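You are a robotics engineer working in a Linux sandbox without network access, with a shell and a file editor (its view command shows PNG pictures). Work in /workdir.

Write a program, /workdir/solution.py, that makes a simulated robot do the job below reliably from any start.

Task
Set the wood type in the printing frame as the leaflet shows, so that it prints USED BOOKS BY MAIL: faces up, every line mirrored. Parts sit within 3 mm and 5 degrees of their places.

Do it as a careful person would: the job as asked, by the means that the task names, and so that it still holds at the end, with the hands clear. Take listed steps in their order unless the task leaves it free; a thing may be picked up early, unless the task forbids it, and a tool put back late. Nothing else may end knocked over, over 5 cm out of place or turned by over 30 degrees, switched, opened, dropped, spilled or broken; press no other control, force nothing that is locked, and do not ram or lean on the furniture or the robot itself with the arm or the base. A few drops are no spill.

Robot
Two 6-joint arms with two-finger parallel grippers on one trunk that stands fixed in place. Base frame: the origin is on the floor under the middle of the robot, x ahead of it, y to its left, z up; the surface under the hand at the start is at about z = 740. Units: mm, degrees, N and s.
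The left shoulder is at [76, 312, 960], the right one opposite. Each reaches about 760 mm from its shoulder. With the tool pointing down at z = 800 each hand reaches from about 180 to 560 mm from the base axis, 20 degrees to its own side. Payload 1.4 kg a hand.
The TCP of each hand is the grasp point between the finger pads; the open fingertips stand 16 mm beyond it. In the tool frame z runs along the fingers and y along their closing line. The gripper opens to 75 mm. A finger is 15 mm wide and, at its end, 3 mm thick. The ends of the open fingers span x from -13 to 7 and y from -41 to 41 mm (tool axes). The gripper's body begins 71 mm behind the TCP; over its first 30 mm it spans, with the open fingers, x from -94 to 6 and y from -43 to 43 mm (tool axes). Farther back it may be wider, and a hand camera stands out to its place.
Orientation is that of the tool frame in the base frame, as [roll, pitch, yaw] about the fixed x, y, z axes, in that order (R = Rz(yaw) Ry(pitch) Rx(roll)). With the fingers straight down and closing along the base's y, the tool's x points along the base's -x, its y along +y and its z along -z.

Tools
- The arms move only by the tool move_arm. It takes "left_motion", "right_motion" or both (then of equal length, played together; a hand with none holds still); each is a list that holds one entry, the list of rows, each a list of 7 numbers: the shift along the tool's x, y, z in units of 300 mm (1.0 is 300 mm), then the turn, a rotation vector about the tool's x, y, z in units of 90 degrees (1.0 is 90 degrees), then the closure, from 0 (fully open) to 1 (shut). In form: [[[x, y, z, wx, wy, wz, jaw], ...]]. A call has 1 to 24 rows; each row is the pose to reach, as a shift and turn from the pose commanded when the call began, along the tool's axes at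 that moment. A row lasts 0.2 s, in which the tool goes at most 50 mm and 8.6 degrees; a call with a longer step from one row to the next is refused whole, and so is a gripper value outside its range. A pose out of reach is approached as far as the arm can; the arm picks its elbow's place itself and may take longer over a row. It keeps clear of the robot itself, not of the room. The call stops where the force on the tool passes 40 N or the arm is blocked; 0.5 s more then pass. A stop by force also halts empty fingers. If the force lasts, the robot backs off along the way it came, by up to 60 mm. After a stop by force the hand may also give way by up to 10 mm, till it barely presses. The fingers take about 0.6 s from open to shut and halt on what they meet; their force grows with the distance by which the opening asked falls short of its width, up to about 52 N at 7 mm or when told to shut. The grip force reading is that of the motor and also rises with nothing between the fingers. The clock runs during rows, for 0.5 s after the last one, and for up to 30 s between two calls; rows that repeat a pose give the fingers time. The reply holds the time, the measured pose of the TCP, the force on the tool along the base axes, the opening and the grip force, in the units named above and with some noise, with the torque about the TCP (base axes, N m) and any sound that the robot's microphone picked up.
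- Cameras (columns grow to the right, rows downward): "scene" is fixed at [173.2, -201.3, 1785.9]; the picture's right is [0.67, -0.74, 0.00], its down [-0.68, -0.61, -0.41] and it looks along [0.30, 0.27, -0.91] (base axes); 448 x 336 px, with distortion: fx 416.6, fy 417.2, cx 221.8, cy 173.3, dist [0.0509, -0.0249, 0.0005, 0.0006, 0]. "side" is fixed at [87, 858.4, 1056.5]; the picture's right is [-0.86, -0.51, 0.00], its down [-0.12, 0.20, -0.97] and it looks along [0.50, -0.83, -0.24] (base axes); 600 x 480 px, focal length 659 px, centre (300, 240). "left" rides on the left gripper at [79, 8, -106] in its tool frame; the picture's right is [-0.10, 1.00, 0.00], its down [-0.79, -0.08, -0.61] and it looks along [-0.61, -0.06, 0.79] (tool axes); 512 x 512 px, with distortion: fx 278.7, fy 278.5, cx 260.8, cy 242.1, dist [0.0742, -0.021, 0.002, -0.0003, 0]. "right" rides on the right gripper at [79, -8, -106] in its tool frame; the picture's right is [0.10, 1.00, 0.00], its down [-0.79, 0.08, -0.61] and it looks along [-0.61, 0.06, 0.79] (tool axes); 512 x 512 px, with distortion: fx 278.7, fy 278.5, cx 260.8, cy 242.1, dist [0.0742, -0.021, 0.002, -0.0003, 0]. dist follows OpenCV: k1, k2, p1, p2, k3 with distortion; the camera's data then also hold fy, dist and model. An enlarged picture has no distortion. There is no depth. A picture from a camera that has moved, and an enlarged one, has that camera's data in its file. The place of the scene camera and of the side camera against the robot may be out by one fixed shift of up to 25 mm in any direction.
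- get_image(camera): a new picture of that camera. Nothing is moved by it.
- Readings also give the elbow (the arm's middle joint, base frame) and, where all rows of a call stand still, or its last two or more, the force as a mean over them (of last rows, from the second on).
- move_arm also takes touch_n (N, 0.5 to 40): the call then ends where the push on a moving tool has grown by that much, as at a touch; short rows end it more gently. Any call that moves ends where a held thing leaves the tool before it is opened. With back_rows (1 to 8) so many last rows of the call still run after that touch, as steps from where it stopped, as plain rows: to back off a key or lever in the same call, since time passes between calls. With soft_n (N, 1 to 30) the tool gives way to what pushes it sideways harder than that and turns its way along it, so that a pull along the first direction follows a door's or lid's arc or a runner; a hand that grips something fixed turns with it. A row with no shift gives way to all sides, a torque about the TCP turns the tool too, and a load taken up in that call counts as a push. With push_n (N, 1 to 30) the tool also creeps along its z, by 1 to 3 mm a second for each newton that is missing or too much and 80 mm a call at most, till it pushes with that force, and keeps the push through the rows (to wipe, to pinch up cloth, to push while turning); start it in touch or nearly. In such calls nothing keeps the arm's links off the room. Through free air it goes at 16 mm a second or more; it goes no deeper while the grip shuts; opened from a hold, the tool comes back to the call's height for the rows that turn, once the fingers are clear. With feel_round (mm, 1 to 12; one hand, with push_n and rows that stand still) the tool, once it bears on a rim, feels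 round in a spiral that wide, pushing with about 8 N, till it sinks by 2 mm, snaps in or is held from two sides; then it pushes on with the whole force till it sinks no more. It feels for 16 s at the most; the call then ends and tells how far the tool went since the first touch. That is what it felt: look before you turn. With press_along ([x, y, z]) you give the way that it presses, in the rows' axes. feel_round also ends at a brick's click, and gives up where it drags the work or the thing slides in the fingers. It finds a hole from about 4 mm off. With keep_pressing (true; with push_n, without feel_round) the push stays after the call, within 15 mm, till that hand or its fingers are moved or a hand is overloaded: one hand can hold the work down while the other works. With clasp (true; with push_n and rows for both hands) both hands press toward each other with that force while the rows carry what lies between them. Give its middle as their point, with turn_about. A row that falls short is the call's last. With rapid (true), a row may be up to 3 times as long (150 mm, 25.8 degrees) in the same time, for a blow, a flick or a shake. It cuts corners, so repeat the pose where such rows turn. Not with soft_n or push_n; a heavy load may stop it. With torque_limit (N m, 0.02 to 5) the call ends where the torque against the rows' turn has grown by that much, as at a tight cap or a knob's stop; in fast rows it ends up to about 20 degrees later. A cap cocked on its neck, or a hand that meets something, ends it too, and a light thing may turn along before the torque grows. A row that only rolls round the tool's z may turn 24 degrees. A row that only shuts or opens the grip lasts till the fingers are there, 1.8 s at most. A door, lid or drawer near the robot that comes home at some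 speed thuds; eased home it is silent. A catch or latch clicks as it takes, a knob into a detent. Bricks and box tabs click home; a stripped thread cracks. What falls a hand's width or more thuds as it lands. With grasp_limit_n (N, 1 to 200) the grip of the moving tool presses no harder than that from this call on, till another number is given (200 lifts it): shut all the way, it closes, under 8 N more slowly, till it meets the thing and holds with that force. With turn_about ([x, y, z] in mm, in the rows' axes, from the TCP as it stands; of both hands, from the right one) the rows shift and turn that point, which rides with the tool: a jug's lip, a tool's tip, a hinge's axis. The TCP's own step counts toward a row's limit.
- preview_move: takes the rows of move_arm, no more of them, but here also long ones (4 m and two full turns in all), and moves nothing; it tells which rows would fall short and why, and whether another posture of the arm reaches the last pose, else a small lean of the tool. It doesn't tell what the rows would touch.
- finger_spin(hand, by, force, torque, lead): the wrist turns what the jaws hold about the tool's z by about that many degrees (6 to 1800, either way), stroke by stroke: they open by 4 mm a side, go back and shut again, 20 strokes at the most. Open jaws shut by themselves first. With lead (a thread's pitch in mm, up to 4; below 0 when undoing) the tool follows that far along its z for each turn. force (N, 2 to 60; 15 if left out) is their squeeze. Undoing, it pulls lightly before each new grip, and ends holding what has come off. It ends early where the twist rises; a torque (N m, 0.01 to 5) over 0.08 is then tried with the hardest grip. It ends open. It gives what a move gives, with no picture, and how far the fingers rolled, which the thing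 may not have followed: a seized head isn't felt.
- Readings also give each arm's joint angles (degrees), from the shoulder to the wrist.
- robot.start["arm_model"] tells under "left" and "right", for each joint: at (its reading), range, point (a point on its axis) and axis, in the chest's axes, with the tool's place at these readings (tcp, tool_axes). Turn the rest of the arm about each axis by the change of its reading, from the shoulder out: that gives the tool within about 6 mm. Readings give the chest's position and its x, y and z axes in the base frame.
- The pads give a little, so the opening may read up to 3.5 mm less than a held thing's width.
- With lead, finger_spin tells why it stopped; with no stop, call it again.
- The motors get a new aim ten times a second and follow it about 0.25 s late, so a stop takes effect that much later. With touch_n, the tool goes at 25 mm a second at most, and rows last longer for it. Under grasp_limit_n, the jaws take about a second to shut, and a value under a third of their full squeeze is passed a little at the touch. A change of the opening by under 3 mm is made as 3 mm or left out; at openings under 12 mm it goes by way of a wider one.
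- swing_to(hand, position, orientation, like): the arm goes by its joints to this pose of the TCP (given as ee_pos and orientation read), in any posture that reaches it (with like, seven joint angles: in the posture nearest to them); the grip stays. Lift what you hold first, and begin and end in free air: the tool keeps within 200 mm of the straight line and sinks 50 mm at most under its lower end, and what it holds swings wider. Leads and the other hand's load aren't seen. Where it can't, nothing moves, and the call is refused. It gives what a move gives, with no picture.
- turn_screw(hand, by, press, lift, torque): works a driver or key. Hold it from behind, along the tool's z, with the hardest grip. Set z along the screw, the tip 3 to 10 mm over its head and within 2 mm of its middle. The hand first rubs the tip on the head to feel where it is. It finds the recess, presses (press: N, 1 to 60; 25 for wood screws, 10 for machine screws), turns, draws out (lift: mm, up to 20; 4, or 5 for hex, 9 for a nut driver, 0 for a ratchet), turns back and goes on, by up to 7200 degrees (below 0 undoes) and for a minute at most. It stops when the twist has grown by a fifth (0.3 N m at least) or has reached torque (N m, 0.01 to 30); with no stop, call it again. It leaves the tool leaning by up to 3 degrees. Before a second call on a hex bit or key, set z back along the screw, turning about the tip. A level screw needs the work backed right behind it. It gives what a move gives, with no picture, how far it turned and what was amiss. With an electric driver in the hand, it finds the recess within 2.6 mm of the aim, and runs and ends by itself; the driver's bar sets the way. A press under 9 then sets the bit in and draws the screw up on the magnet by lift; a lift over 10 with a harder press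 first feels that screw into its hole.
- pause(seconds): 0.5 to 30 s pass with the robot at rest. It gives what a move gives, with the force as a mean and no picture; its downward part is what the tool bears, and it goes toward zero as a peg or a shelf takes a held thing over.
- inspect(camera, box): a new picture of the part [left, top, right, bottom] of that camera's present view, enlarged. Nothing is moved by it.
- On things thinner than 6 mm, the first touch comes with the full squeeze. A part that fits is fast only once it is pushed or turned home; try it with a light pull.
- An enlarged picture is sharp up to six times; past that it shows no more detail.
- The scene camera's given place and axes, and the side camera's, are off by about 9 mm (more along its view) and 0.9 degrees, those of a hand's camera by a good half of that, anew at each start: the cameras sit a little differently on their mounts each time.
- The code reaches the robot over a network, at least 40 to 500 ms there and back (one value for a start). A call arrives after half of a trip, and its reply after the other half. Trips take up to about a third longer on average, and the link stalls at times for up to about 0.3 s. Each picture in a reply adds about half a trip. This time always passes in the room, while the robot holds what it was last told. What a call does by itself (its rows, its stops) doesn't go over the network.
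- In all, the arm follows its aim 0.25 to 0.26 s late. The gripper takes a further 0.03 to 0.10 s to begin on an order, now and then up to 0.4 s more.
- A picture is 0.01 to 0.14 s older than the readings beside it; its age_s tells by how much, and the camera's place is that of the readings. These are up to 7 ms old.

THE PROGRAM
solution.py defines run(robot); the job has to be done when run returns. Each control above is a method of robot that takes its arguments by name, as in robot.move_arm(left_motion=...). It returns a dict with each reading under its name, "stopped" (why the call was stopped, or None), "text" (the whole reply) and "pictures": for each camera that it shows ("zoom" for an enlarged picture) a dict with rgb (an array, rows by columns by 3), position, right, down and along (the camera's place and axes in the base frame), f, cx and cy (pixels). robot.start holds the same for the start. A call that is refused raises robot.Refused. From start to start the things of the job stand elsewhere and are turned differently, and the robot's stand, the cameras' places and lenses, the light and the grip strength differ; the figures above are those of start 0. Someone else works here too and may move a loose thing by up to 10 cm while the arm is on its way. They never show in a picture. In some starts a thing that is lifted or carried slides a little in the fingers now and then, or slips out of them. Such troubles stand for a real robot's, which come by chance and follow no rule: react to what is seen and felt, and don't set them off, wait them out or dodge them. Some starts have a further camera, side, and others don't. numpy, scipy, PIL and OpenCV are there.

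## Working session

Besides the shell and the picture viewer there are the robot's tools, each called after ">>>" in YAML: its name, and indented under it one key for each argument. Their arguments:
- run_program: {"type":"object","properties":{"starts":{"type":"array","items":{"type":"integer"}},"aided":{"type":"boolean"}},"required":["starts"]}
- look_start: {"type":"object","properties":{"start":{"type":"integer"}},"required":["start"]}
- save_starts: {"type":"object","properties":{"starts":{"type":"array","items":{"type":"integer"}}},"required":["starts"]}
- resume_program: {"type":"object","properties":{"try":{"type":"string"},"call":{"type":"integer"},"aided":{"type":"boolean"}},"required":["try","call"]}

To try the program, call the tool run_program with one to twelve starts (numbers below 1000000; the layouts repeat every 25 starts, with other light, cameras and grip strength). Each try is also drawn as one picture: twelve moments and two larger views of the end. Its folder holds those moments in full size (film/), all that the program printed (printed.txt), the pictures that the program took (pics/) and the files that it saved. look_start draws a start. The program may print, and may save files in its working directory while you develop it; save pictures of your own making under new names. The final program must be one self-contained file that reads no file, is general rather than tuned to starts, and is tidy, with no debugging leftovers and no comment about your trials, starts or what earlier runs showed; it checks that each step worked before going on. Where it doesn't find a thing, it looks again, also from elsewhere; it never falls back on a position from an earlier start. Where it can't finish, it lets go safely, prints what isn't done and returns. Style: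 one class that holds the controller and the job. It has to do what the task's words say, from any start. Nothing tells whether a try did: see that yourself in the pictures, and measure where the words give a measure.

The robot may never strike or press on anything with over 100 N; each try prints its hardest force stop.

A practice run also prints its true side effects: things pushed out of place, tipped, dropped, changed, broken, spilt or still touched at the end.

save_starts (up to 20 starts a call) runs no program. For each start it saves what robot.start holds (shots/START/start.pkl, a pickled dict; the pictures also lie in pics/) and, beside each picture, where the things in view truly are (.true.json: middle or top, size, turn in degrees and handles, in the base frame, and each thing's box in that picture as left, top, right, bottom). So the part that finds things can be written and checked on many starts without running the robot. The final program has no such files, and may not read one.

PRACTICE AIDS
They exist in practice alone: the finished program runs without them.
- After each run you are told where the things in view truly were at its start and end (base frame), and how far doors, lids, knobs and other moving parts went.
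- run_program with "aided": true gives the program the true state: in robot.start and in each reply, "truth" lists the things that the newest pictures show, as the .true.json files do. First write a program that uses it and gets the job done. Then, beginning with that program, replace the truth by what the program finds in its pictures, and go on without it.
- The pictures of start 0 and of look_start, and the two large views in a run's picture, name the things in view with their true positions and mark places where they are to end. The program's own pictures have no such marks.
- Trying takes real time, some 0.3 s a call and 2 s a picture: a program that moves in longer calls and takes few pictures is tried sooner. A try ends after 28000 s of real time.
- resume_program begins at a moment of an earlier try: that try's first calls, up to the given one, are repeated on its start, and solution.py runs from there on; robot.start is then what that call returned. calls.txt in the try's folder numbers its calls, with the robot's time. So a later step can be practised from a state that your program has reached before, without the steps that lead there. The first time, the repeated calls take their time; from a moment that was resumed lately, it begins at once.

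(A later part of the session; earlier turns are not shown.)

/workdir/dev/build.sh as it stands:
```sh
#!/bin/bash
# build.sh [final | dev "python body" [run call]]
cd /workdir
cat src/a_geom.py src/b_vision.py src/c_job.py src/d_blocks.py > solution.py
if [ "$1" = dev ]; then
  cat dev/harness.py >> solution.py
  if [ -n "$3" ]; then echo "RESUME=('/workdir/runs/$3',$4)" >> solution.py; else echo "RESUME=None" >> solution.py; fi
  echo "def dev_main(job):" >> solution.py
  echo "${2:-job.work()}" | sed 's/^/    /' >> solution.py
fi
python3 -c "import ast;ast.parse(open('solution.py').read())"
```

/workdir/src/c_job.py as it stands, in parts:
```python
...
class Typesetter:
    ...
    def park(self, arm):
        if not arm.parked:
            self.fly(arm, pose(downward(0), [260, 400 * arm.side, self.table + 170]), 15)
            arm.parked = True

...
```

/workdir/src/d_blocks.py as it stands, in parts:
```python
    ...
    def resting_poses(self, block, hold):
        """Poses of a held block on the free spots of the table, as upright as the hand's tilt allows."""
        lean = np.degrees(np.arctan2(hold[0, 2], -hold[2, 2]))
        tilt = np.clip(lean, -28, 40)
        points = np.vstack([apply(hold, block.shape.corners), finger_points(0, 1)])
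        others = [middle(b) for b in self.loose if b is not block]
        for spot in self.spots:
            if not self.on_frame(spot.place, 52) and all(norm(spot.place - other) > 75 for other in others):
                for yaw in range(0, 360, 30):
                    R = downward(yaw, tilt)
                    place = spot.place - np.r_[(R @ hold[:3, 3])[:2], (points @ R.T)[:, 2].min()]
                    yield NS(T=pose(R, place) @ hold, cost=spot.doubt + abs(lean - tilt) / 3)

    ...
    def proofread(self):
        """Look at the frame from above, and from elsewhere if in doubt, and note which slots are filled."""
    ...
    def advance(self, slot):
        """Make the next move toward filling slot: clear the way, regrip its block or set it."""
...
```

```bash
cd /workdir && grep -v "drive\|look" runs/015_start1/log.txt | cut -c1-230 | tail -75
```

```text
[44 84s]    -> {T=<[518.4  89.6 732. ] y117.0 t2.9> score=0.94}
[46 90s]   spot_frame view [516.3  95.6 740. ] 70 [ 99.1 103.1 107.1 111.1 115.1 119.1 123.1 127.1 131.1]
[46 90s]    -> {T=<[516.1  95.2 730.8] y116.6 t1.4> score=0.95}
[48 94s]   spot_frame view [516.3  95.6 740. ] 70 [ 99.1 103.1 107.1 111.1 115.1 119.1 123.1 127.1 131.1]
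[48 94s]    -> {T=<[518.8  85.  719.8] y116.5 t3.6> score=0.94}
[48 94s]   calibrate table 740.0 ['<[529.   99.9 740. ] y114.3 t0.0>'] 12
[48 94s]       left [-0.1 -0.5  0.  -0.2  0.1  1.6  0.7  0.2  0.5  7.4  1.2 -0.9] [ 1.4  5.9 -2.  -0.   0.2 -0.4]
[48 94s]       right [ 0.2  1.1 -0.8 -2.9  1.2  2.2 -0.4 -1.   1.3 -8.6 -1.6  4.4] [ 2.7 -0.6 13.9  0.1 -0.2 -0.3]
[48 94s]   align_scene
[51 102s]    spot_frame view [529.   99.9 740. ] 70 [114.32]
[51 102s]     -> {T=<[516.5  95.7 750.1] y115.1 t0.5> score=0.99}
[51 102s]  CK fetch_frame
[51 102s]  fetch_frame
[51 102s]   draw_frame
[51 102s]    wall_grip [[-111.    0.    0.],[-201.   -99.9    0. ]]
[51 102s]     -> [left,<[451.7  67.2 765. ] ty-65.7 t0.0>]
[52 104s]    grip left (32,) 31.6 0.0
[54 108s]    spot_frame view [529.   99.9 740. ] 10 [114.32]
[54 108s]     -> {T=<[528.2  99.4 740.6] y114.2 t0.3> score=0.98}
[59 117s]    grip left (0,) 14.0 58.1
[87 157s]    grip left (32,) 32.0 0.2
[88 159s]    refind_frame left
[90 162s]     spot_frame view [320.7   3.8 740. ] 130 range(0, 360, 6)
[90 162s]      -> {T=<[320.    9.1 743.1] y117.3 t1.3> score=0.97}
[90 162s]  CK study_frame
[90 162s]  study_frame 4
[92 167s]   spot_frame view [320.    9.1 740. ] 70 [101.3 105.3 109.3 113.3 117.3 121.3 125.3 129.3 133.3]
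[92 167s]    -> {T=<[321.3   7.8 741.6] y117.7 t0.7> score=0.95}
[94 171s]   spot_frame view [320.    9.1 740. ] 70 [101.3 105.3 109.3 113.3 117.3 121.3 125.3 129.3 133.3]
[94 171s]    -> {T=<[320.1   7.2 741.9] y117.6 t0.4> score=0.99}
[96 176s]   spot_frame view [320.    9.1 740. ] 70 [101.3 105.3 109.3 113.3 117.3 121.3 125.3 129.3 133.3]
[96 176s]    -> {T=<[319.7   8.5 742.8] y117.4 t1.4> score=0.97}
[99 183s]   spot_frame view [320.    9.1 740. ] 70 [101.3 105.3 109.3 113.3 117.3 121.3 125.3 129.3 133.3]
[99 183s]    -> {T=<[321.2   8.1 740.9] y117.5 t0.4> score=0.99}
[102 194s]   spot_frame view [320.    9.1 740. ] 70 [101.3 105.3 109.3 113.3 117.3 121.3 125.3 129.3 133.3]
[102 194s]    -> {T=<[319.6   8.7 741.2] y117.5 t0.7> score=0.94}
[104 199s]   spot_frame view [320.    9.1 740. ] 70 [101.3 105.3 109.3 113.3 117.3 121.3 125.3 129.3 133.3]
[104 199s]    -> {T=<[321.    9.7 742.1] y117.4 t0.6> score=0.96}
[106 204s]   spot_frame view [320.    9.1 740. ] 70 [101.3 105.3 109.3 113.3 117.3 121.3 125.3 129.3 133.3]
[106 204s]    -> {T=<[318.1   7.6 740.7] y117.7 t0.5> score=0.94}
[109 211s]   spot_frame view [320.    9.1 740. ] 70 [101.3 105.3 109.3 113.3 117.3 121.3 125.3 129.3 133.3]
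[109 211s]    -> {T=<[320.8   9.  740.2] y117.5 t0.3> score=0.99}
[109 211s]   calibrate table 740.0 ['<[529.4 100.1 740. ] y114.3 t0.0>', '<[320.6   8.8 740. ] y117.6 t0.0>'] 20
[109 211s]       left [-0.1  0.   0.7 -0.7  0.2  1.6 -0.6 -1.1 -1.   7.1  2.  -0.1] [ 1.3  6.1 -1.7  0.1  0.2 -0.5]
[109 211s]       right [ 0.3  0.6 -0.4 -3.2  1.1  2.2 -0.1 -0.9  2.8 -7.2 -2.   2.8] [ 2.6 -0.7 13.7  0.1 -0.1 -0.3]
[109 211s]   align_scene
[111 218s]    spot_frame view [320.6   8.8 740. ] 70 [117.56]
[111 218s]     -> {T=<[320.3   9.6 741.9] y117.4 t0.3> score=0.91}
[111 218s]  CK survey
[111 218s]  survey
[112 218s]   scan scene [430.   0. 740.] 600 False
[114 218s]    identify [ 484.  -137.2  740. ] {shape=Y T=<[ 484.1 -138.   743.4] y-91.9 t0.3> score=0.99} [('Y', 36, -92, 0.99)]
[114 218s]    identify [ 483.2 -209.2  740. ] {shape=D T=<[ 483.9 -210.   744.3] y-88.7 t0.5> score=0.97} [('D', 36, -89, 0.97), ('D', 36, 91, 0.87), ('U', 36, 91, 0.74), ('U', 36, -89, 0.78)]
[114 218s]    identify [ 564.2 -138.   740. ] {shape=large O T=<[ 563.3 -137.9  746.7] y85.1 t0.4> score=0.99} [('O', 48, -95, 0.99), ('O', 48, 85, 0.99), ('I', 36, 176, 0.56), ('I', 36, -4, 0.56)]
[114 218s]    identify [ 563.5 -210.   740. ] {shape=blank T=<[ 564.7 -210.2  743.7] y90.8 t1.0> score=0.97} [(' ', 36, 91, 0.97), (' ', 36, -89, 0.97)]
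[115 218s]    identify [ 483.6 -281.6  740. ] {shape=large K T=<[ 483.8 -282.1  745.1] y-86.3 t0.1> score=0.93} [('K', 48, -86, 0.93)]
[115 218s]    identify [ 564.6 -282.4  740. ] {shape=A T=<[ 563.9 -282.2  745.6] y-92.8 t0.4> score=0.97} [('A', 36, -93, 0.97)]
[116 218s]    identify [483.2 297.2 740. ] {shape=S T=<[482.6 296.8 745.8] y-90.7 t0.7> score=0.94} [('S', 36, -91, 0.94), ('S', 36, 89, 0.81)]
[116 218s]    identify [483.2 369.2 740. ] {shape=B T=<[482.9 368.8 744.7] y-87.3 t0.8> score=0.93} [('B', 36, -87, 0.93), ('B', 36, 93, 0.83), ('I', 36, 93, 0.82), ('I', 36, -87, 0.82)]
[116 218s]    identify [556.8 297.6 740. ] {shape=large O T=<[562.8 296.9 745.7] y85.3 t0.7> score=0.97} [('O', 48, 85, 0.97), ('O', 48, -95, 0.97), ('B', 48, 85, 0.65)]
[116 218s]    identify [544.  344.4 740. ] {shape=U T=<[543.7 346.8 745.3] y87.9 t0.8> score=0.94} [('U', 36, 88, 0.94), ('U', 36, -92, 0.8)]
[117 218s]    identify [483.2 440.8 740. ] {shape=large B T=<[483.1 440.6 744.4] y-86.7 t0.8> score=0.97} [('B', 48, -87, 0.97), ('B', 48, 93, 0.77)]
[117 218s]    identify [505.8 548.8 740. ] None [('L', 36, 56, 0.13), ('L', 36, -25, 0.15), ('E', 36, 55, 0.1), ('L', 36, 8, 0.14)]
[117 218s]    identify [562.8 440.1 740. ] {shape=E T=<[563.3 441.1 743.6] y-87.7 t1.0> score=0.99} [('E', 36, -88, 0.99), ('L', 36, -88, 0.9)]
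[118 218s]    identify [447.6 548.6 740. ] None [('L', 36, -179, 0.19)]
[118 218s]    identify [447.6 618.4 740. ] None [('I', 36, -27, 0.04), ('I', 36, 153, 0.04), ('S', 48, 153, 0.06), ('S', 48, -27, 0.06)]
[118 218s]    identify [509.9 548.6 740. ] None [('L', 36, 55, 0.13), ('L', 36, -27, 0.18), ('L', 36, 1, 0.14), ('I', 36, -20, 0.22)]
[118 218s]    identify [509.9 618.4 740. ] None [('L', 36, 134, 0.07), ('L', 36, 114, 0.17), ('I', 36, 124, 0.07), ('I', 36, -56, 0.07)]
[119 218s]    identify [ 644.5 -137.6  740. ] {shape=star T=<[ 643.7 -138.3  746.1] y91.2 t0.6> score=1.00} [('*', 36, 91, 1.0), ('*', 36, -89, 1.0)]
[119 218s]    identify [ 644.5 -208.1  740. ] {shape=L T=<[ 644.8 -211.1  743.5] y-95.1 t1.5> score=0.97} [('L', 36, -95, 0.97)]
[120 218s]    identify [642.6 369.8 740. ] {shape=star T=<[642.  368.4 746.6] y-89.1 t0.5> score=0.98} [('*', 36, 91, 0.98), ('*', 36, -89, 0.98)]
[120 218s]    identify [643.4 440.2 740. ] {shape=large S T=<[641.9 439.9 746.6] y-89.1 t0.4> score=0.96} [('S', 48, -89, 0.96), ('S', 48, 91, 0.8)]
[121 218s]    identify [ 644.5 -282.   740. ] {shape=I T=<[ 645.8 -283.1  742.5] y88.0 t0.2> score=0.97} [('I', 36, 88, 0.97), ('I', 36, -92, 0.97)]
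[122 218s]    identify [642.2 297.8 740. ] {shape=M T=<[643.3 297.4 744.1] y-93.3 t1.0> score=0.93} [('M', 36, -93, 0.93), ('M', 36, -3, 0.47), ('M', 36, 177, 0.51)]
[122 218s] CK end
```

View /workdir/runs/015_start1/film.png

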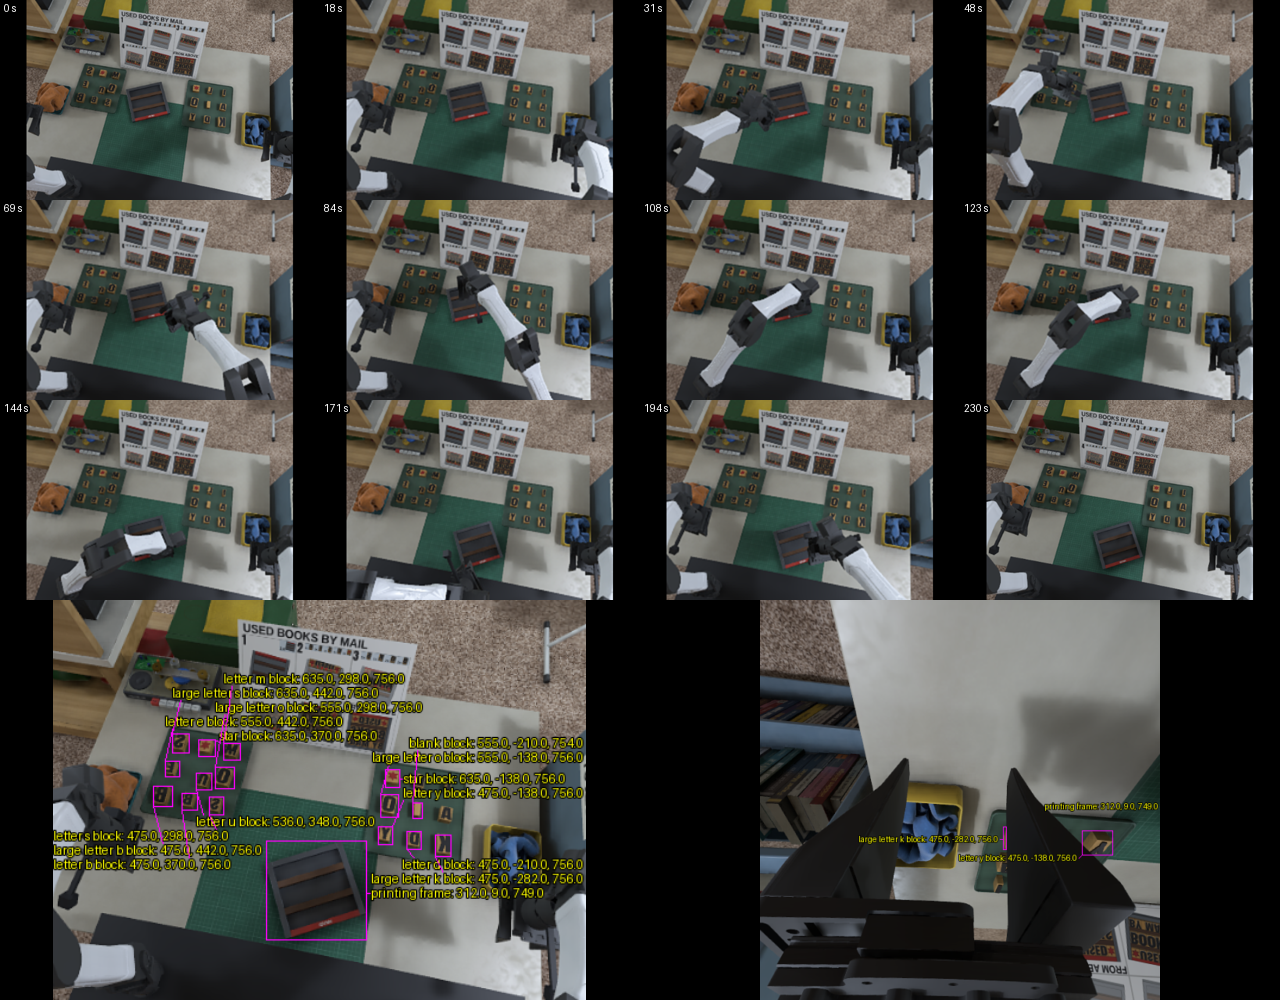

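```bash
cd /workdir && cat > tmp/body.py <<'E'
for _ in range(3):
    job.advance([s for s in job.slots if s.seat is None][0])
E
dev/build.sh dev "$(cat tmp/body.py)" 015_start1 122
```

```text
(no output)
```

>>> resume_program:
  try: "runs/015_start1"
  call: 122

```text
start 1: the program ran to its end; ended at 335 s after 63 calls; force stops 0; side effects: none; picture: runs/016_start1/film.png
truly, at the start (base frame, mm): printing frame middle [520.0, 99.0, 749.0], turned 114.0 degrees; star block middle [635.0, 370.0, 756.0], turned -89.0 degrees; letter u block middle [536.0, 348.0, 756.0], turned 88.0 degrees; letter s block middle [475.0, 298.0, 756.0], turned -90.0 degrees; letter e block middle [555.0, 442.0, 756.0], turned -88.0 degrees; letter d block middle [475.0, -210.0, 756.0], turned -88.0 degrees; star block middle [635.0, -138.0, 756.0], turned -89.0 degrees; large letter b block middle [475.0, 442.0, 756.0], turned -87.0 degrees; large letter o block middle [555.0, -138.0, 756.0], turned -94.0 degrees; large letter o block middle [555.0, 298.0, 756.0], turned -95.0 degrees; large letter k block middle [475.0, -282.0, 756.0], turned -86.0 degrees; large letter s block middle [635.0, 442.0, 756.0], turned -89.0 degrees; letter b block middle [475.0, 370.0, 756.0], turned -87.0 degrees; letter y block middle [475.0, -138.0, 756.0], turned -92.0 degrees; blank block middle [555.0, -210.0, 754.0], turned -89.0 degrees; letter m block middle [635.0, 298.0, 756.0], turned -93.0 degrees
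truly, at the end (base frame, mm): printing frame middle [312.0, 9.0, 749.0], turned 118.0 degrees; star block middle [291.0, -77.0, 758.0], turned 117.0 degrees; letter u block middle [536.0, 348.0, 756.0], turned 88.0 degrees; letter s block middle [475.0, 298.0, 756.0], turned -90.0 degrees; letter e block middle [555.0, 442.0, 756.0], turned -88.0 degrees; letter d block middle [475.0, -210.0, 756.0], turned -88.0 degrees; star block middle [635.0, -138.0, 756.0], turned -89.0 degrees; large letter b block middle [475.0, 442.0, 756.0], turned -87.0 degrees; large letter o block middle [555.0, -138.0, 756.0], turned -94.0 degrees; large letter o block middle [555.0, 298.0, 756.0], turned -95.0 degrees; large letter k block middle [475.0, -282.0, 756.0], turned -86.0 degrees; large letter s block middle [635.0, 442.0, 756.0], turned -89.0 degrees; letter b block middle [475.0, 370.0, 756.0], turned -87.0 degrees; letter y block middle [475.0, -138.0, 756.0], turned -92.0 degrees; blank block middle [555.0, -210.0, 754.0], turned -89.0 degrees; letter m block middle [635.0, 298.0, 756.0], turned -93.0 degrees
set 1 real 135 s; calls 185 ; mishaps 0
```

```bash
cd /workdir && cut -c1-210 runs/016_start1/log.txt | grep -v "look" | head -150
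```

```text
[122 0s] CK advance
[122 0s] advance slot(star,-67,59)
[122 0s]  plan {shape=star T=<[ 643.7 -138.3  746.1] y-88.8 t0.6> score=1.00} slot(star,-67,59)
[122 0s]   -> {cost=9.33 way={arm=right hold=<[ 8.   0.  25.7] ty90.0 t35.9> width=32.00 slack=8 cost=2.40 direct=False} rest=<[465.   47.  756.1] y60.0 t63.9>}
[122 0s]  plan {shape=star T=<[642.  368.4 746.6] y-89.1 t0.5> score=0.98} slot(star,-67,59)
[122 0s]   -> {cost=6.36 way={arm=left hold=<[ 5.7  0.  26.4] ty90.0 t28.1> width=32.00 slack=8 cost=1.87 direct=False} rest=<[465.  188.  754.9] y-30.0 t56.1>}
[122 0s]  pick {shape=star T=<[642.  368.4 746.6] y-89.1 t0.5> score=0.98} {arm=left hold=<[ 5.7  0.  26.4] ty90.0 t28.1> width=32.00 slack=8 cost=1.87 direct=False}
[123 231s]   grip left (np.float64(48.0),) 48.0 0.0
[124 235s]   drive left 13 <[634.7 368.4 803.6] ty1.0 t28.0> miss [-0.3  1.3  0.5] [ 0.2  0.6 -0.2] lead [-0.1 -0.3 -1.3 -0.1 -0.1 -0. ] F [0.5, 0.6, -0.1] w 48.0
[124 235s]   sight left {shape=star T=<[642.  368.4 746.6] y-89.1 t0.5> score=0.98}
[125 235s]    -> True
[126 237s]   drive left 1 <[636.7 371.6 803.9] ty0.8 t28.1> miss [-0.9 -0.8 -1.3] [-0.2  0.1 -0.1] lead [ 0.8  0.5 -0.   0.  -0.2  0.1] F [0.0, 0.3, -0.2] w 48.0
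[127 239s]   drive left 1 <[636.7 371.6 803.9] ty0.8 t28.1> miss [1.2 0.  0.8] [-0.1 -0.1 -0. ] lead [-0.4  0.4 -0.9  0.1 -0.1  0.1] F [0.4, 0.4, 0.4] w 48.0
[128 241s]   drive left 1 <[636.7 371.6 803.9] ty0.8 t28.1> miss [-1.  -0.5 -2.5] [-0.2  0.2 -0.1] lead [ 0.7  0.9  1.6  0.2 -0.2  0.1] F [0.9, 0.4, -0.1] w 48.0
[129 242s]   drive left 1 <[636.7 371.6 803.9] ty0.8 t28.1> miss [-0.3  0.5  0.5] [ 0.3 -0.   0.1] lead [ 0.9  0.4  1.  -0.  -0.2  0.1] F [1.3, 1.1, 0.1] w 48.0
[129 242s]   sight left {shape=star T=<[644.1 371.7 746.9] y-89.2 t0.0> score=0.98}
[130 242s]    -> True
[131 245s]   drive left 1 <[636.6 372.9 773.8] ty0.9 t28.1> miss [0.  0.1 2.6] [-0.2 -0.2  0. ] lead [ 0.9  0.4  1.  -0.  -0.2  0.1] F [-0.1, 0.0, 0.5] w 48.0
[132 246s]   drive left 1 <[636.6 372.9 773.8] ty0.9 t28.1> miss [-0.2  0.2  2.4] [-0.2 -0.2  0. ] lead [ 1.   0.2 -1.3  0.1 -0.   0. ] F [-0.7, -0.1, 0.6] w 48.0
[133 247s]   drive left 1 <[636.6 372.9 773.8] ty0.9 t28.1> miss [ 0.7 -0.1 -0.1] [-0.2 -0.1 -0.1] lead [ 0.3  0.3 -1.2  0.3  0.1  0.1] F [-0.6, -0.1, 0.2] w 48.0
[134 249s]   grip left (0, 20) 31.6 17.0
[135 251s]   drive left 1 <[637.3 372.9 812. ] ty0.8 t28.3> miss [-0.5  0.4 -3.1] [0.  0.2 0.1] lead [ 0.8 -0.1  1.8  0.3 -0.1 -0. ] F [-2.5, 0.6, -1.6] w 31.6
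[135 251s]   -> True
[135 251s]  put_down left <[465.  188.  754.9] y-30.0 t56.1>
[136 255s]   drive left 14 <[473.7 203.1 806.6] ty60.0 t28.0> miss [0.9 0.5 2.6] [ 0.4 -0.2  0. ] lead [-0.1 -0.6 -0.8 -0.1  0.1 -0. ] F [-1.0, -0.1, -0.2] w 31.6
[137 255s]   hold [  0.6  -5.5 -27.7 -27.7   0.3  -0.1] score 0.8 1
[138 257s]   drive left 1 <[473.7 203.1 776.3] ty60.0 t28.0> miss [-0.3 -0.1  0.5] [ 0.4 -0.  -0. ] lead [-0.1 -0.6 -0.8 -0.1  0.1 -0. ] F [-0.9, -0.3, 0.9] w 31.6
[138 257s]   release left 8
[139 259s]    grip left (np.float64(48.0),) 48.4 0.0
[140 260s]    drive left 1 <[472.6 202.9 803.4] ty60.0 t27.8> miss [-0.2 -0.3 -2.2] [-0.  -0.1 -0.1] lead [ 0.2 -0.3  1.4 -0.1  0.2  0. ] F [0.6, 0.1, -0.2] w 48.4
[140 260s]   CK survey
[140 260s]   survey
[141 264s]    drive left 14 <[260. 400. 910.] ty0.0 t0.0> miss [-0.2 -1.6  1.9] [-0.2  0.3  0.2] lead [ 0.3  1.4 -0.5  0.1 -0.2 -0.2] F [0.5, 0.2, 0.1] w 48.4
[142 264s]    scan scene [430.   0. 740.] 600 False
[144 264s]     identify [463.  181.5 740. ] {shape=star T=<[462.4 180.8 744.5] y-30.0 t0.4> score=1.00} [('*', 36, -30, 1.0), ('*', 36, 150, 1.0)]
[145 264s]     identify [ 484. -138.  740.] {shape=Y T=<[ 483.8 -137.8  744.2] y-91.9 t0.4> score=0.98} [('Y', 36, -92, 0.98)]
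[145 264s]     identify [ 484.  -209.2  740. ] {shape=D T=<[ 484.2 -210.1  743.7] y-88.7 t0.5> score=0.96} [('D', 36, -89, 0.96), ('D', 36, 91, 0.88), ('U', 36, 91, 0.73), ('U', 36, -89, 0.75)]
[145 264s]     identify [ 563.5 -138.   740. ] {shape=large O T=<[ 563.4 -137.9  746.5] y85.0 t0.3> score=0.99} [('O', 48, 85, 0.99), ('O', 48, -95, 0.99), ('I', 36, -4, 0.54), ('I', 36, 176, 0.54)]
[145 264s]     identify [ 564.2 -210.   740. ] {shape=blank T=<[ 564.5 -210.2  744.1] y-89.2 t0.9> score=1.00} [(' ', 36, -89, 1.0), (' ', 36, 91, 1.0)]
[146 264s]     identify [ 482.9 -281.6  740. ] {shape=large K T=<[ 483.8 -282.2  744.9] y-86.3 t0.2> score=0.93} [('K', 48, -86, 0.93)]
[146 264s]     identify [ 564.6 -281.6  740. ] {shape=A T=<[ 564.  -282.2  745.4] y-92.7 t0.4> score=0.98} [('A', 36, -93, 0.98)]
[147 264s]     identify [482.9 297.4 740. ] {shape=S T=<[482.6 296.9 745.7] y-90.7 t0.7> score=0.95} [('S', 36, -91, 0.95), ('S', 36, 89, 0.81)]
[147 264s]     identify [482.9 368.6 740. ] {shape=B T=<[482.9 368.9 744.6] y-87.3 t0.9> score=0.95} [('B', 36, -87, 0.95), ('B', 36, 93, 0.83), ('I', 36, -87, 0.82), ('I', 36, 93, 0.82)]
[147 264s]     identify [557.1 297.  740. ] {shape=large O T=<[562.7 296.9 745.9] y85.2 t0.7> score=0.96} [('O', 48, 85, 0.96), ('O', 48, -95, 0.96), ('B', 48, 85, 0.65)]
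[147 264s]     identify [543.6 343.9 740. ] {shape=U T=<[543.5 346.7 745.7] y87.9 t0.7> score=0.95} [('U', 36, 88, 0.95), ('U', 36, -92, 0.78)]
[148 264s]     identify [483.1 441.2 740. ] {shape=large B T=<[482.9 440.5 744.6] y-86.7 t0.9> score=1.00} [('B', 48, -87, 1.0), ('B', 48, 93, 0.76)]
[148 264s]     identify [507.1 549.2 740. ] None [('L', 36, 52, 0.15), ('L', 36, -28, 0.16), ('L', 36, -1, 0.09), ('E', 36, -23, 0.2)]
[148 264s]     identify [563.3 440.4 740. ] {shape=E T=<[563.  440.8 744.2] y-87.7 t1.0> score=0.99} [('E', 36, -88, 0.99), ('L', 36, -88, 0.9)]
[149 264s]     identify [449.5 542.2 740. ] None [('L', 36, -179, 0.21)]
[149 264s]     identify [449.5 599.2 740. ] None [('I', 36, -84, 0.23), ('I', 36, 96, 0.23), ('L', 36, 114, 0.12), ('M', 36, 60, 0.11)]
[149 264s]     identify [511.  542.2 740. ] None [('L', 36, 1, 0.12), ('L', 36, -25, 0.15), ('L', 36, 58, 0.1), ('*', 36, 160, 0.21)]
[149 264s]     identify [511.  599.2 740. ] None [('L', 36, 124, 0.06), ('L', 36, 155, 0.12), ('L', 36, -25, 0.17), ('I', 36, 125, 0.1)]
[150 264s]     identify [ 644.5 -138.   740. ] {shape=star T=<[ 643.8 -138.3  745.9] y91.2 t0.5> score=0.99} [('*', 36, 91, 0.99), ('*', 36, -89, 0.99)]
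[150 264s]     identify [733.  -74.2 740. ] None [('I', 36, -87, 0.35), ('I', 36, 93, 0.35)]
[151 264s]     identify [642.6 440.2 740. ] {shape=large S T=<[641.7 439.8 746.9] y-89.1 t0.5> score=0.96} [('S', 48, -89, 0.96), ('S', 48, 91, 0.8)]
[152 264s]     identify [ 644.5 -208.9  740. ] {shape=L T=<[ 644.9 -211.1  743.3] y-95.1 t1.3> score=0.96} [('L', 36, -95, 0.96)]
[152 264s]     identify [ 644.5 -281.6  740. ] {shape=I T=<[ 645.6 -283.   742.5] y88.1 t0.4> score=0.96} [('I', 36, 88, 0.96), ('I', 36, -92, 0.96)]
[153 264s]     identify [642.2 297.8 740. ] {shape=M T=<[643.2 297.5 744.2] y-93.2 t1.0> score=0.93} [('M', 36, -93, 0.93), ('M', 36, 177, 0.48), ('M', 36, -3, 0.46), ('M', 36, 87, 0.68)]
[153 264s] CK advance
[153 264s] advance slot(star,-67,59)
[153 264s]  plan {shape=star T=<[462.4 180.8 744.5] y-30.0 t0.4> score=1.00} slot(star,-67,59)
[153 264s]   -> {cost=3.88 way={arm=left hold=<[-2.1  0.  25.1] ty-90.0 t0.4> width=32.00 slack=8 cost=0.00 direct=False} rest=<[465.   94.  740.2] y90.0 t0.8>}
[153 264s]  plan {shape=star T=<[ 643.8 -138.3  745.9] y-88.8 t0.5> score=0.99} slot(star,-67,59)
[153 264s]   -> {cost=9.31 way={arm=right hold=<[ 8.   0.  25.8] ty90.0 t35.9> width=32.00 slack=8 cost=2.40 direct=False} rest=<[465.   47.  756.1] y60.0 t63.9>}
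[153 264s]  pick {shape=star T=<[462.4 180.8 744.5] y-30.0 t0.4> score=1.00} {arm=left hold=<[-2.1  0.  25.1] ty-90.0 t0.4> width=32.00 slack=8 cost=0.00 direct=False}
[154 278s]   grip left (np.float64(48.0),) 48.4 0.1
[156 285s]   drive left 20 <[463.4 182.5 800.6] ty-120.0 t0.1> miss [-0.6  1.   0.3] [-0.2 -0.3 -0.1] lead [ 0.9  0.4 -0.8  0.3  0.1 -0.1] F [-0.9, 0.7, -0.2] w 48.4
[156 285s]   sight left {shape=star T=<[462.4 180.8 744.5] y-30.0 t0.4> score=1.00}
[157 285s]    -> True
[158 287s]   drive left 1 <[464.2 185.5 765.5] ty-120.1 t0.4> miss [-0.  -0.3  0.8] [-0.1  0.2  0.2] lead [ 0.9  0.4 -0.8  0.3  0.1 -0.1] F [-0.3, -1.4, 0.0] w 48.4
[159 288s]   drive left 1 <[464.2 185.5 765.5] ty-120.1 t0.4> miss [-0.  -0.3  0.8] [-0.1  0.2  0.2] lead [ 0.9  0.6 -1.6  0.4 -0.1 -0.3] F [0.0, -1.0, 1.2] w 48.4
[160 290s]   grip left (0, 20) 31.6 15.6
[161 292s]   drive left 1 <[465.4 185.5 811.2] ty-120.3 t0.6> miss [ 0.3  0.8 -2.2] [ 0.3 -0.1 -0.2] lead [ 0.6 -0.2  0.6  0.1 -0.  -0.1] F [-1.7, 0.8, -0.8] w 31.6
[161 292s]   -> True
[161 292s]  put_down left <[465.   94.  740.2] y90.0 t0.8>
[163 298s]   drive left 20 <[462.8  94.  796.3] ty0.0 t0.4> miss [0.9 0.4 1.9] [ 0.2  0.1 -0.3] lead [-0.2 -0.6 -1.3 -0.  -0.2  0.2] F [-0.2, 1.0, -0.7] w 31.6
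[164 298s]   hold [ -0.1  -3.4 -25.4  -0.7  -0.   -0. ] score 0.81 1
[165 300s]   drive left 1 <[461.6  94.1 765.1] ty0.0 t0.1> miss [ 0.4 -0.2  1.6] [ 0.1 -0.2 -0.3] lead [-0.2 -0.6 -1.3 -0.  -0.2  0.2] F [2.3, -0.7, 3.9] w 31.6
[165 300s]   release left 8
[166 302s]    grip left (np.float64(48.0),) 48.4 0.0
[167 304s]    drive left 1 <[462.   94.1 802.1] ty-0.2 t0.3> miss [-1.1 -0.9 -2.4] [ 0.1  0.1 -0.2] lead [ 0.8  0.3  1.1 -0.1 -0.3  0.4] F [-0.1, -0.4, -1.0] w 48.4
[167 304s] CK advance
[167 304s] advance slot(star,-67,59)
[167 304s]  plan {shape=star T=<[ 643.8 -138.3  745.9] y-88.8 t0.5> score=0.99} slot(star,-67,59)
[167 304s]   -> {cost=9.46 way={arm=right hold=<[ 8.   0.  25.8] ty90.0 t35.9> width=32.00 slack=8 cost=2.40 direct=False} rest=<[ 324.  -188.   756.1] y-30.0 t63.9>}
[167 304s]  plan {shape=star T=<[465.5  93.8 740. ] y89.7 t0.0> score=1.00} slot(star,-67,59)
[167 304s]   -> {cost=0.00 way={arm=left hold=<[-2.  0. 27.] ty180.0 t0.0> width=36.00 slack=8 cost=0.00 direct=True} rest=None}
[167 304s]  pick {shape=star T=<[465.5  93.8 740. ] y89.7 t0.0> score=1.00} {arm=left hold=<[-2.  0. 27.] ty180.0 t0.0> width=36.00 slack=8 cost=0.00 direct=True}
[168 306s]   grip left (np.float64(52.0),) 52.6 0.1
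[169 310s]   drive left 15 <[465.5  95.8 798. ] ty-90.3 t0.0> miss [0.7 0.9 2. ] [-0.3 -0.1  0.8] lead [ 0.1 -0.6 -0.9  0.2 -0.1 -0.4] F [1.0, 0.8, -0.4] w 52.6
[169 310s]   sight left {shape=star T=<[465.5  93.8 740. ] y89.7 t0.0> score=1.00}
[170 310s]    -> True
[171 312s]   drive left 1 <[464.9  96.4 768.4] ty-90.1 t0.0> miss [-0.8 -0.4  0.9] [ 0.1  0.1 -0.1] lead [ 0.1 -0.6 -0.9  0.2 -0.1 -0.4] F [-0.8, 0.4, -0.3] w 52.6
[172 314s]   drive left 1 <[464.9  96.4 768.4] ty-90.1 t0.0> miss [-0.9 -0.4  0.9] [ 0.1  0.1 -0.1] lead [ 0.9 -0.2 -1.8  0.1 -0.2 -0.3] F [0.0, 0.2, -0.4] w 52.6
[173 316s]   grip left (0, 20) 35.5 15.9
[174 318s]   drive left 1 <[464.9  95.6 813.1] ty-90.4 t0.3> miss [ 1.  -0.1 -1.8] [-0.  -0.2 -0.3] lead [-0.1 -0.   0.1  0.1 -0.  -0. ] F [-1.8, 1.5, -0.3] w 35.5
[174 318s]   -> True
[174 318s]  CK insert
[174 318s]  insert left slot(star,-67,59)
[175 321s]   drive left 10 <[298.6 -72.  805.5] ty-62.4 t9.0> miss [-0.  -0.5  1.6] [-0.2 -0.3 -0.2] lead [-0.1  0.5 -1.5  0.3  0.3  0.1] F [-0.9, 0.2, -0.6] w 35.5
[175 321s]   align left slot(star,-67,59) <[-63.5  61.1  38.8] y0.0 t9.0> [2.50,4,4,3,..]
[176 321s]     row [ 0.1  0.4  3.2  0.4  0.1 -0.1] 0.81
[176 321s]     hold [ -1.7   0.3 -27.2   0.   -0.8   0.1] score 0.91 3
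[176 321s]    held [ 3.   2.7 29.5  8.5 -0.6 -0. ]
[176 321s]    -> <[320.1   8.7 743.2] y117.5 t0.4>
[177 323s]   drive left 1 <[298.6 -71.7 795.3] ty-62.6 t9.4> miss [-0.9  0.9 -1.1] [0.5 0.2 0. ] lead [ 0.8 -0.4 -0.4 -0.2  0.1  0.1] F [-0.5, 0.7, -0.6] w 35.5
[178 324s]   drive left 1 <[298.6 -71.7 795.3] ty-62.6 t9.4> miss [-0.2 -0.6 -0.6] [ 0.1 -0.1 -0.1] lead [ 1.   0.2  0.2 -0.3  0.2  0.2] F [0.0, -0.8, -0.2] w 35.5
[178 324s]   align left slot(star,-67,59) <[-63.5  61.1  24.8] y0.0 t9.0> [1.50,1.20,1.20,1.50,..]
[179 324s]     row [-0.   0.4  3.4  0.4  0.2 -0.1] 0.74
[179 324s]     hold [ -1.2   0.  -26.8  -0.   -0.7   0.2] score 0.82 3
[179 324s]    held [ 3.7  2.6 17.2  8.7 -0.1  0. ]
[179 324s]    -> <[320.2   8.6 743.4] y117.5 t0.4>
[180 329s]   drive left 10 <[300.  -71.6 780. ] ty-62.7 t1.0> miss [-1.9 -0.6  2.3] [-0.4  1.   0. ] lead [ 1.   0.2  0.2 -0.3  0.2  0.2] F [-0.3, 0.8, 0.0] w 35.5
[181 329s]    row [-0.5 -0.2  2.3  0.3  0.3  0. ] 0.8
[181 329s]    hold [ -2.   -0.  -27.7   0.   -0.2   0.2] score 0.72 11
[181 329s]   held [ 3.7 -0.2  4.7  1.2  0.4 -0.1]
[182 332s]   drive left 2 <[301.2 -80.  779.9] ty-62.6 t0.6> miss [-2.3  2.5  1.2] [-0.2  1.1 -0.2] lead [ 1.   0.2  0.2 -0.3  0.2  0.2] F [-0.4, 2.3, 0.3] w 35.5
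[182 332s]   release left 4.50
[183 333s]    grip left (np.float64(45.0),) 45.6 0.0
[184 334s]    drive left 1 <[301.3 -80.1 802.5] ty-62.6 t1.0> miss [ 0.1  0.6 -0.3] [ 0.   0.1 -0. ] lead [ 0.9 -0.4  0.5 -0.3  0.1  0.2] F [-0.3, -0.4, -0.5] w 45.6
[185 334s]   row [-0.9  1.7  3.3  0.5  0.3 -0.2] 0.76
[185 334s]   seat slot(star,-67,59) True [-0.1 -0.2 -0.2  0.1 -0.1 -0.2] 0.84
[185 334s] CK end
```

View /workdir/runs/016_start1/film.png

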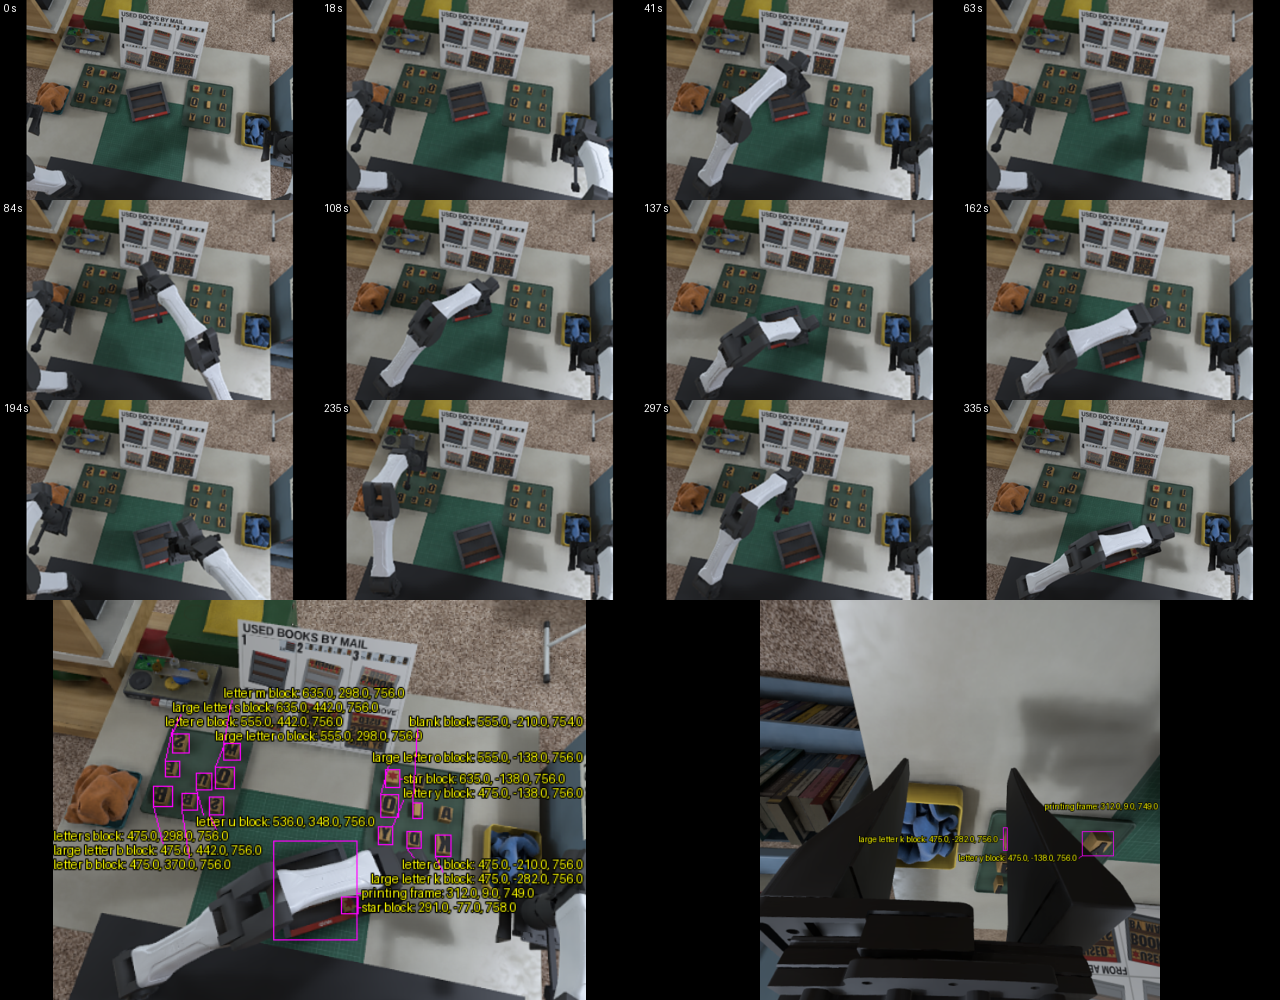

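```bash
cd /workdir && sed -i 's/lean = np.degrees(np.arctan2(hold\[0, 2\], -hold\[2, 2\]))/lean = np.degrees(np.arctan2(-hold[0, 2], -hold[2, 2]))/' src/d_blocks.py && cat > tmp/body.py <<'E'
for _ in range(60):
    empty=[s for s in job.slots if s.seat is None]
    if not empty: break
    job.advance(empty[0])
job.proofread()
for a in job.arms.values(): job.park(a)
E
dev/build.sh dev "$(cat tmp/body.py)" 015_start1 122
```

```text
(no output)
```

>>> resume_program:
  try: "runs/015_start1"
  call: 122

```text
start 1: the program ran to its end; ended at 494 s after 140 calls; force stops 0; side effects: type is still touched; picture: runs/017_start1/film.png
truly, at the start (base frame, mm): printing frame middle [520.0, 99.0, 749.0], turned 114.0 degrees; star block middle [635.0, 370.0, 756.0], turned -89.0 degrees; letter u block middle [536.0, 348.0, 756.0], turned 88.0 degrees; letter s block middle [475.0, 298.0, 756.0], turned -90.0 degrees; letter e block middle [555.0, 442.0, 756.0], turned -88.0 degrees; letter d block middle [475.0, -210.0, 756.0], turned -88.0 degrees; star block middle [635.0, -138.0, 756.0], turned -89.0 degrees; large letter b block middle [475.0, 442.0, 756.0], turned -87.0 degrees; large letter o block middle [555.0, -138.0, 756.0], turned -94.0 degrees; large letter o block middle [555.0, 298.0, 756.0], turned -95.0 degrees; large letter k block middle [475.0, -282.0, 756.0], turned -86.0 degrees; large letter s block middle [635.0, 442.0, 756.0], turned -89.0 degrees; letter b block middle [475.0, 370.0, 756.0], turned -87.0 degrees; letter y block middle [475.0, -138.0, 756.0], turned -92.0 degrees; blank block middle [555.0, -210.0, 754.0], turned -89.0 degrees; letter m block middle [635.0, 298.0, 756.0], turned -93.0 degrees
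truly, at the end (base frame, mm): printing frame middle [312.0, 9.0, 749.0], turned 118.0 degrees; star block middle [291.0, -78.0, 758.0], turned 118.0 degrees; letter u block middle [243.0, 13.0, 758.0], turned 118.0 degrees; letter s block middle [256.0, -10.0, 758.0], turned 118.0 degrees; letter e block middle [266.0, -30.0, 758.0], turned 118.0 degrees; letter d block middle [277.0, -52.0, 758.0], turned 118.0 degrees; star block middle [362.0, -186.0, 783.0], turned 0.0 degrees; large letter b block middle [475.0, 442.0, 756.0], turned -87.0 degrees; large letter o block middle [555.0, -138.0, 756.0], turned -94.0 degrees; large letter o block middle [555.0, 298.0, 756.0], turned -95.0 degrees; large letter k block middle [475.0, -282.0, 756.0], turned -86.0 degrees; large letter s block middle [635.0, 442.0, 756.0], turned -89.0 degrees; letter b block middle [475.0, 370.0, 756.0], turned -87.0 degrees; letter y block middle [475.0, -138.0, 756.0], turned -92.0 degrees; blank block middle [555.0, -210.0, 754.0], turned -89.0 degrees; letter m block middle [635.0, 298.0, 756.0], turned -93.0 degrees
1489, in run
    dev_main(job)
    ~~~~~~~~^^^^^
  File "solution.py", line 1499, in dev_main
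    job.advance(empty[0])
    ~~~~~~~~~~~^^^^^^^^^^
  File "solution.py", line 1437, in g
    out = f(self, *a, **k)
  File "solution.py", line 1340, in advance
    self.put_down(move.way.arm, move.rest)
    ~~~~~~~~~~~~~^^^^^^^^^^^^^^^^^^^^^^^^^
  File "solution.py", line 1437, in g
    out = f(self, *a, **k)
  File "solution.py", line 1204, in put_down
    self.measure_hold(arm, self.look(arm.name, apply(self.hand(arm), [0, 0, 15]), 50), [])
    ~~~~~~~~~~~~~~~~~^^^^^^^^^^^^^^^^^^^^^^^^^^^^^^^^^^^^^^^^^^^^^^^^^^^^^^^^^^^^^^^^^^^^^
  File "solution.py", line 1437, in g
    out = f(self, *a, **k)
  File "solution.py", line 1174, in measure_hold
    raise RuntimeError(f"the {arm.block.shape.name} block is not seen between the fingers")
RuntimeError: the star block is not seen between the fingers

set 5 real 133 s; calls 262 ; mishaps 3
```

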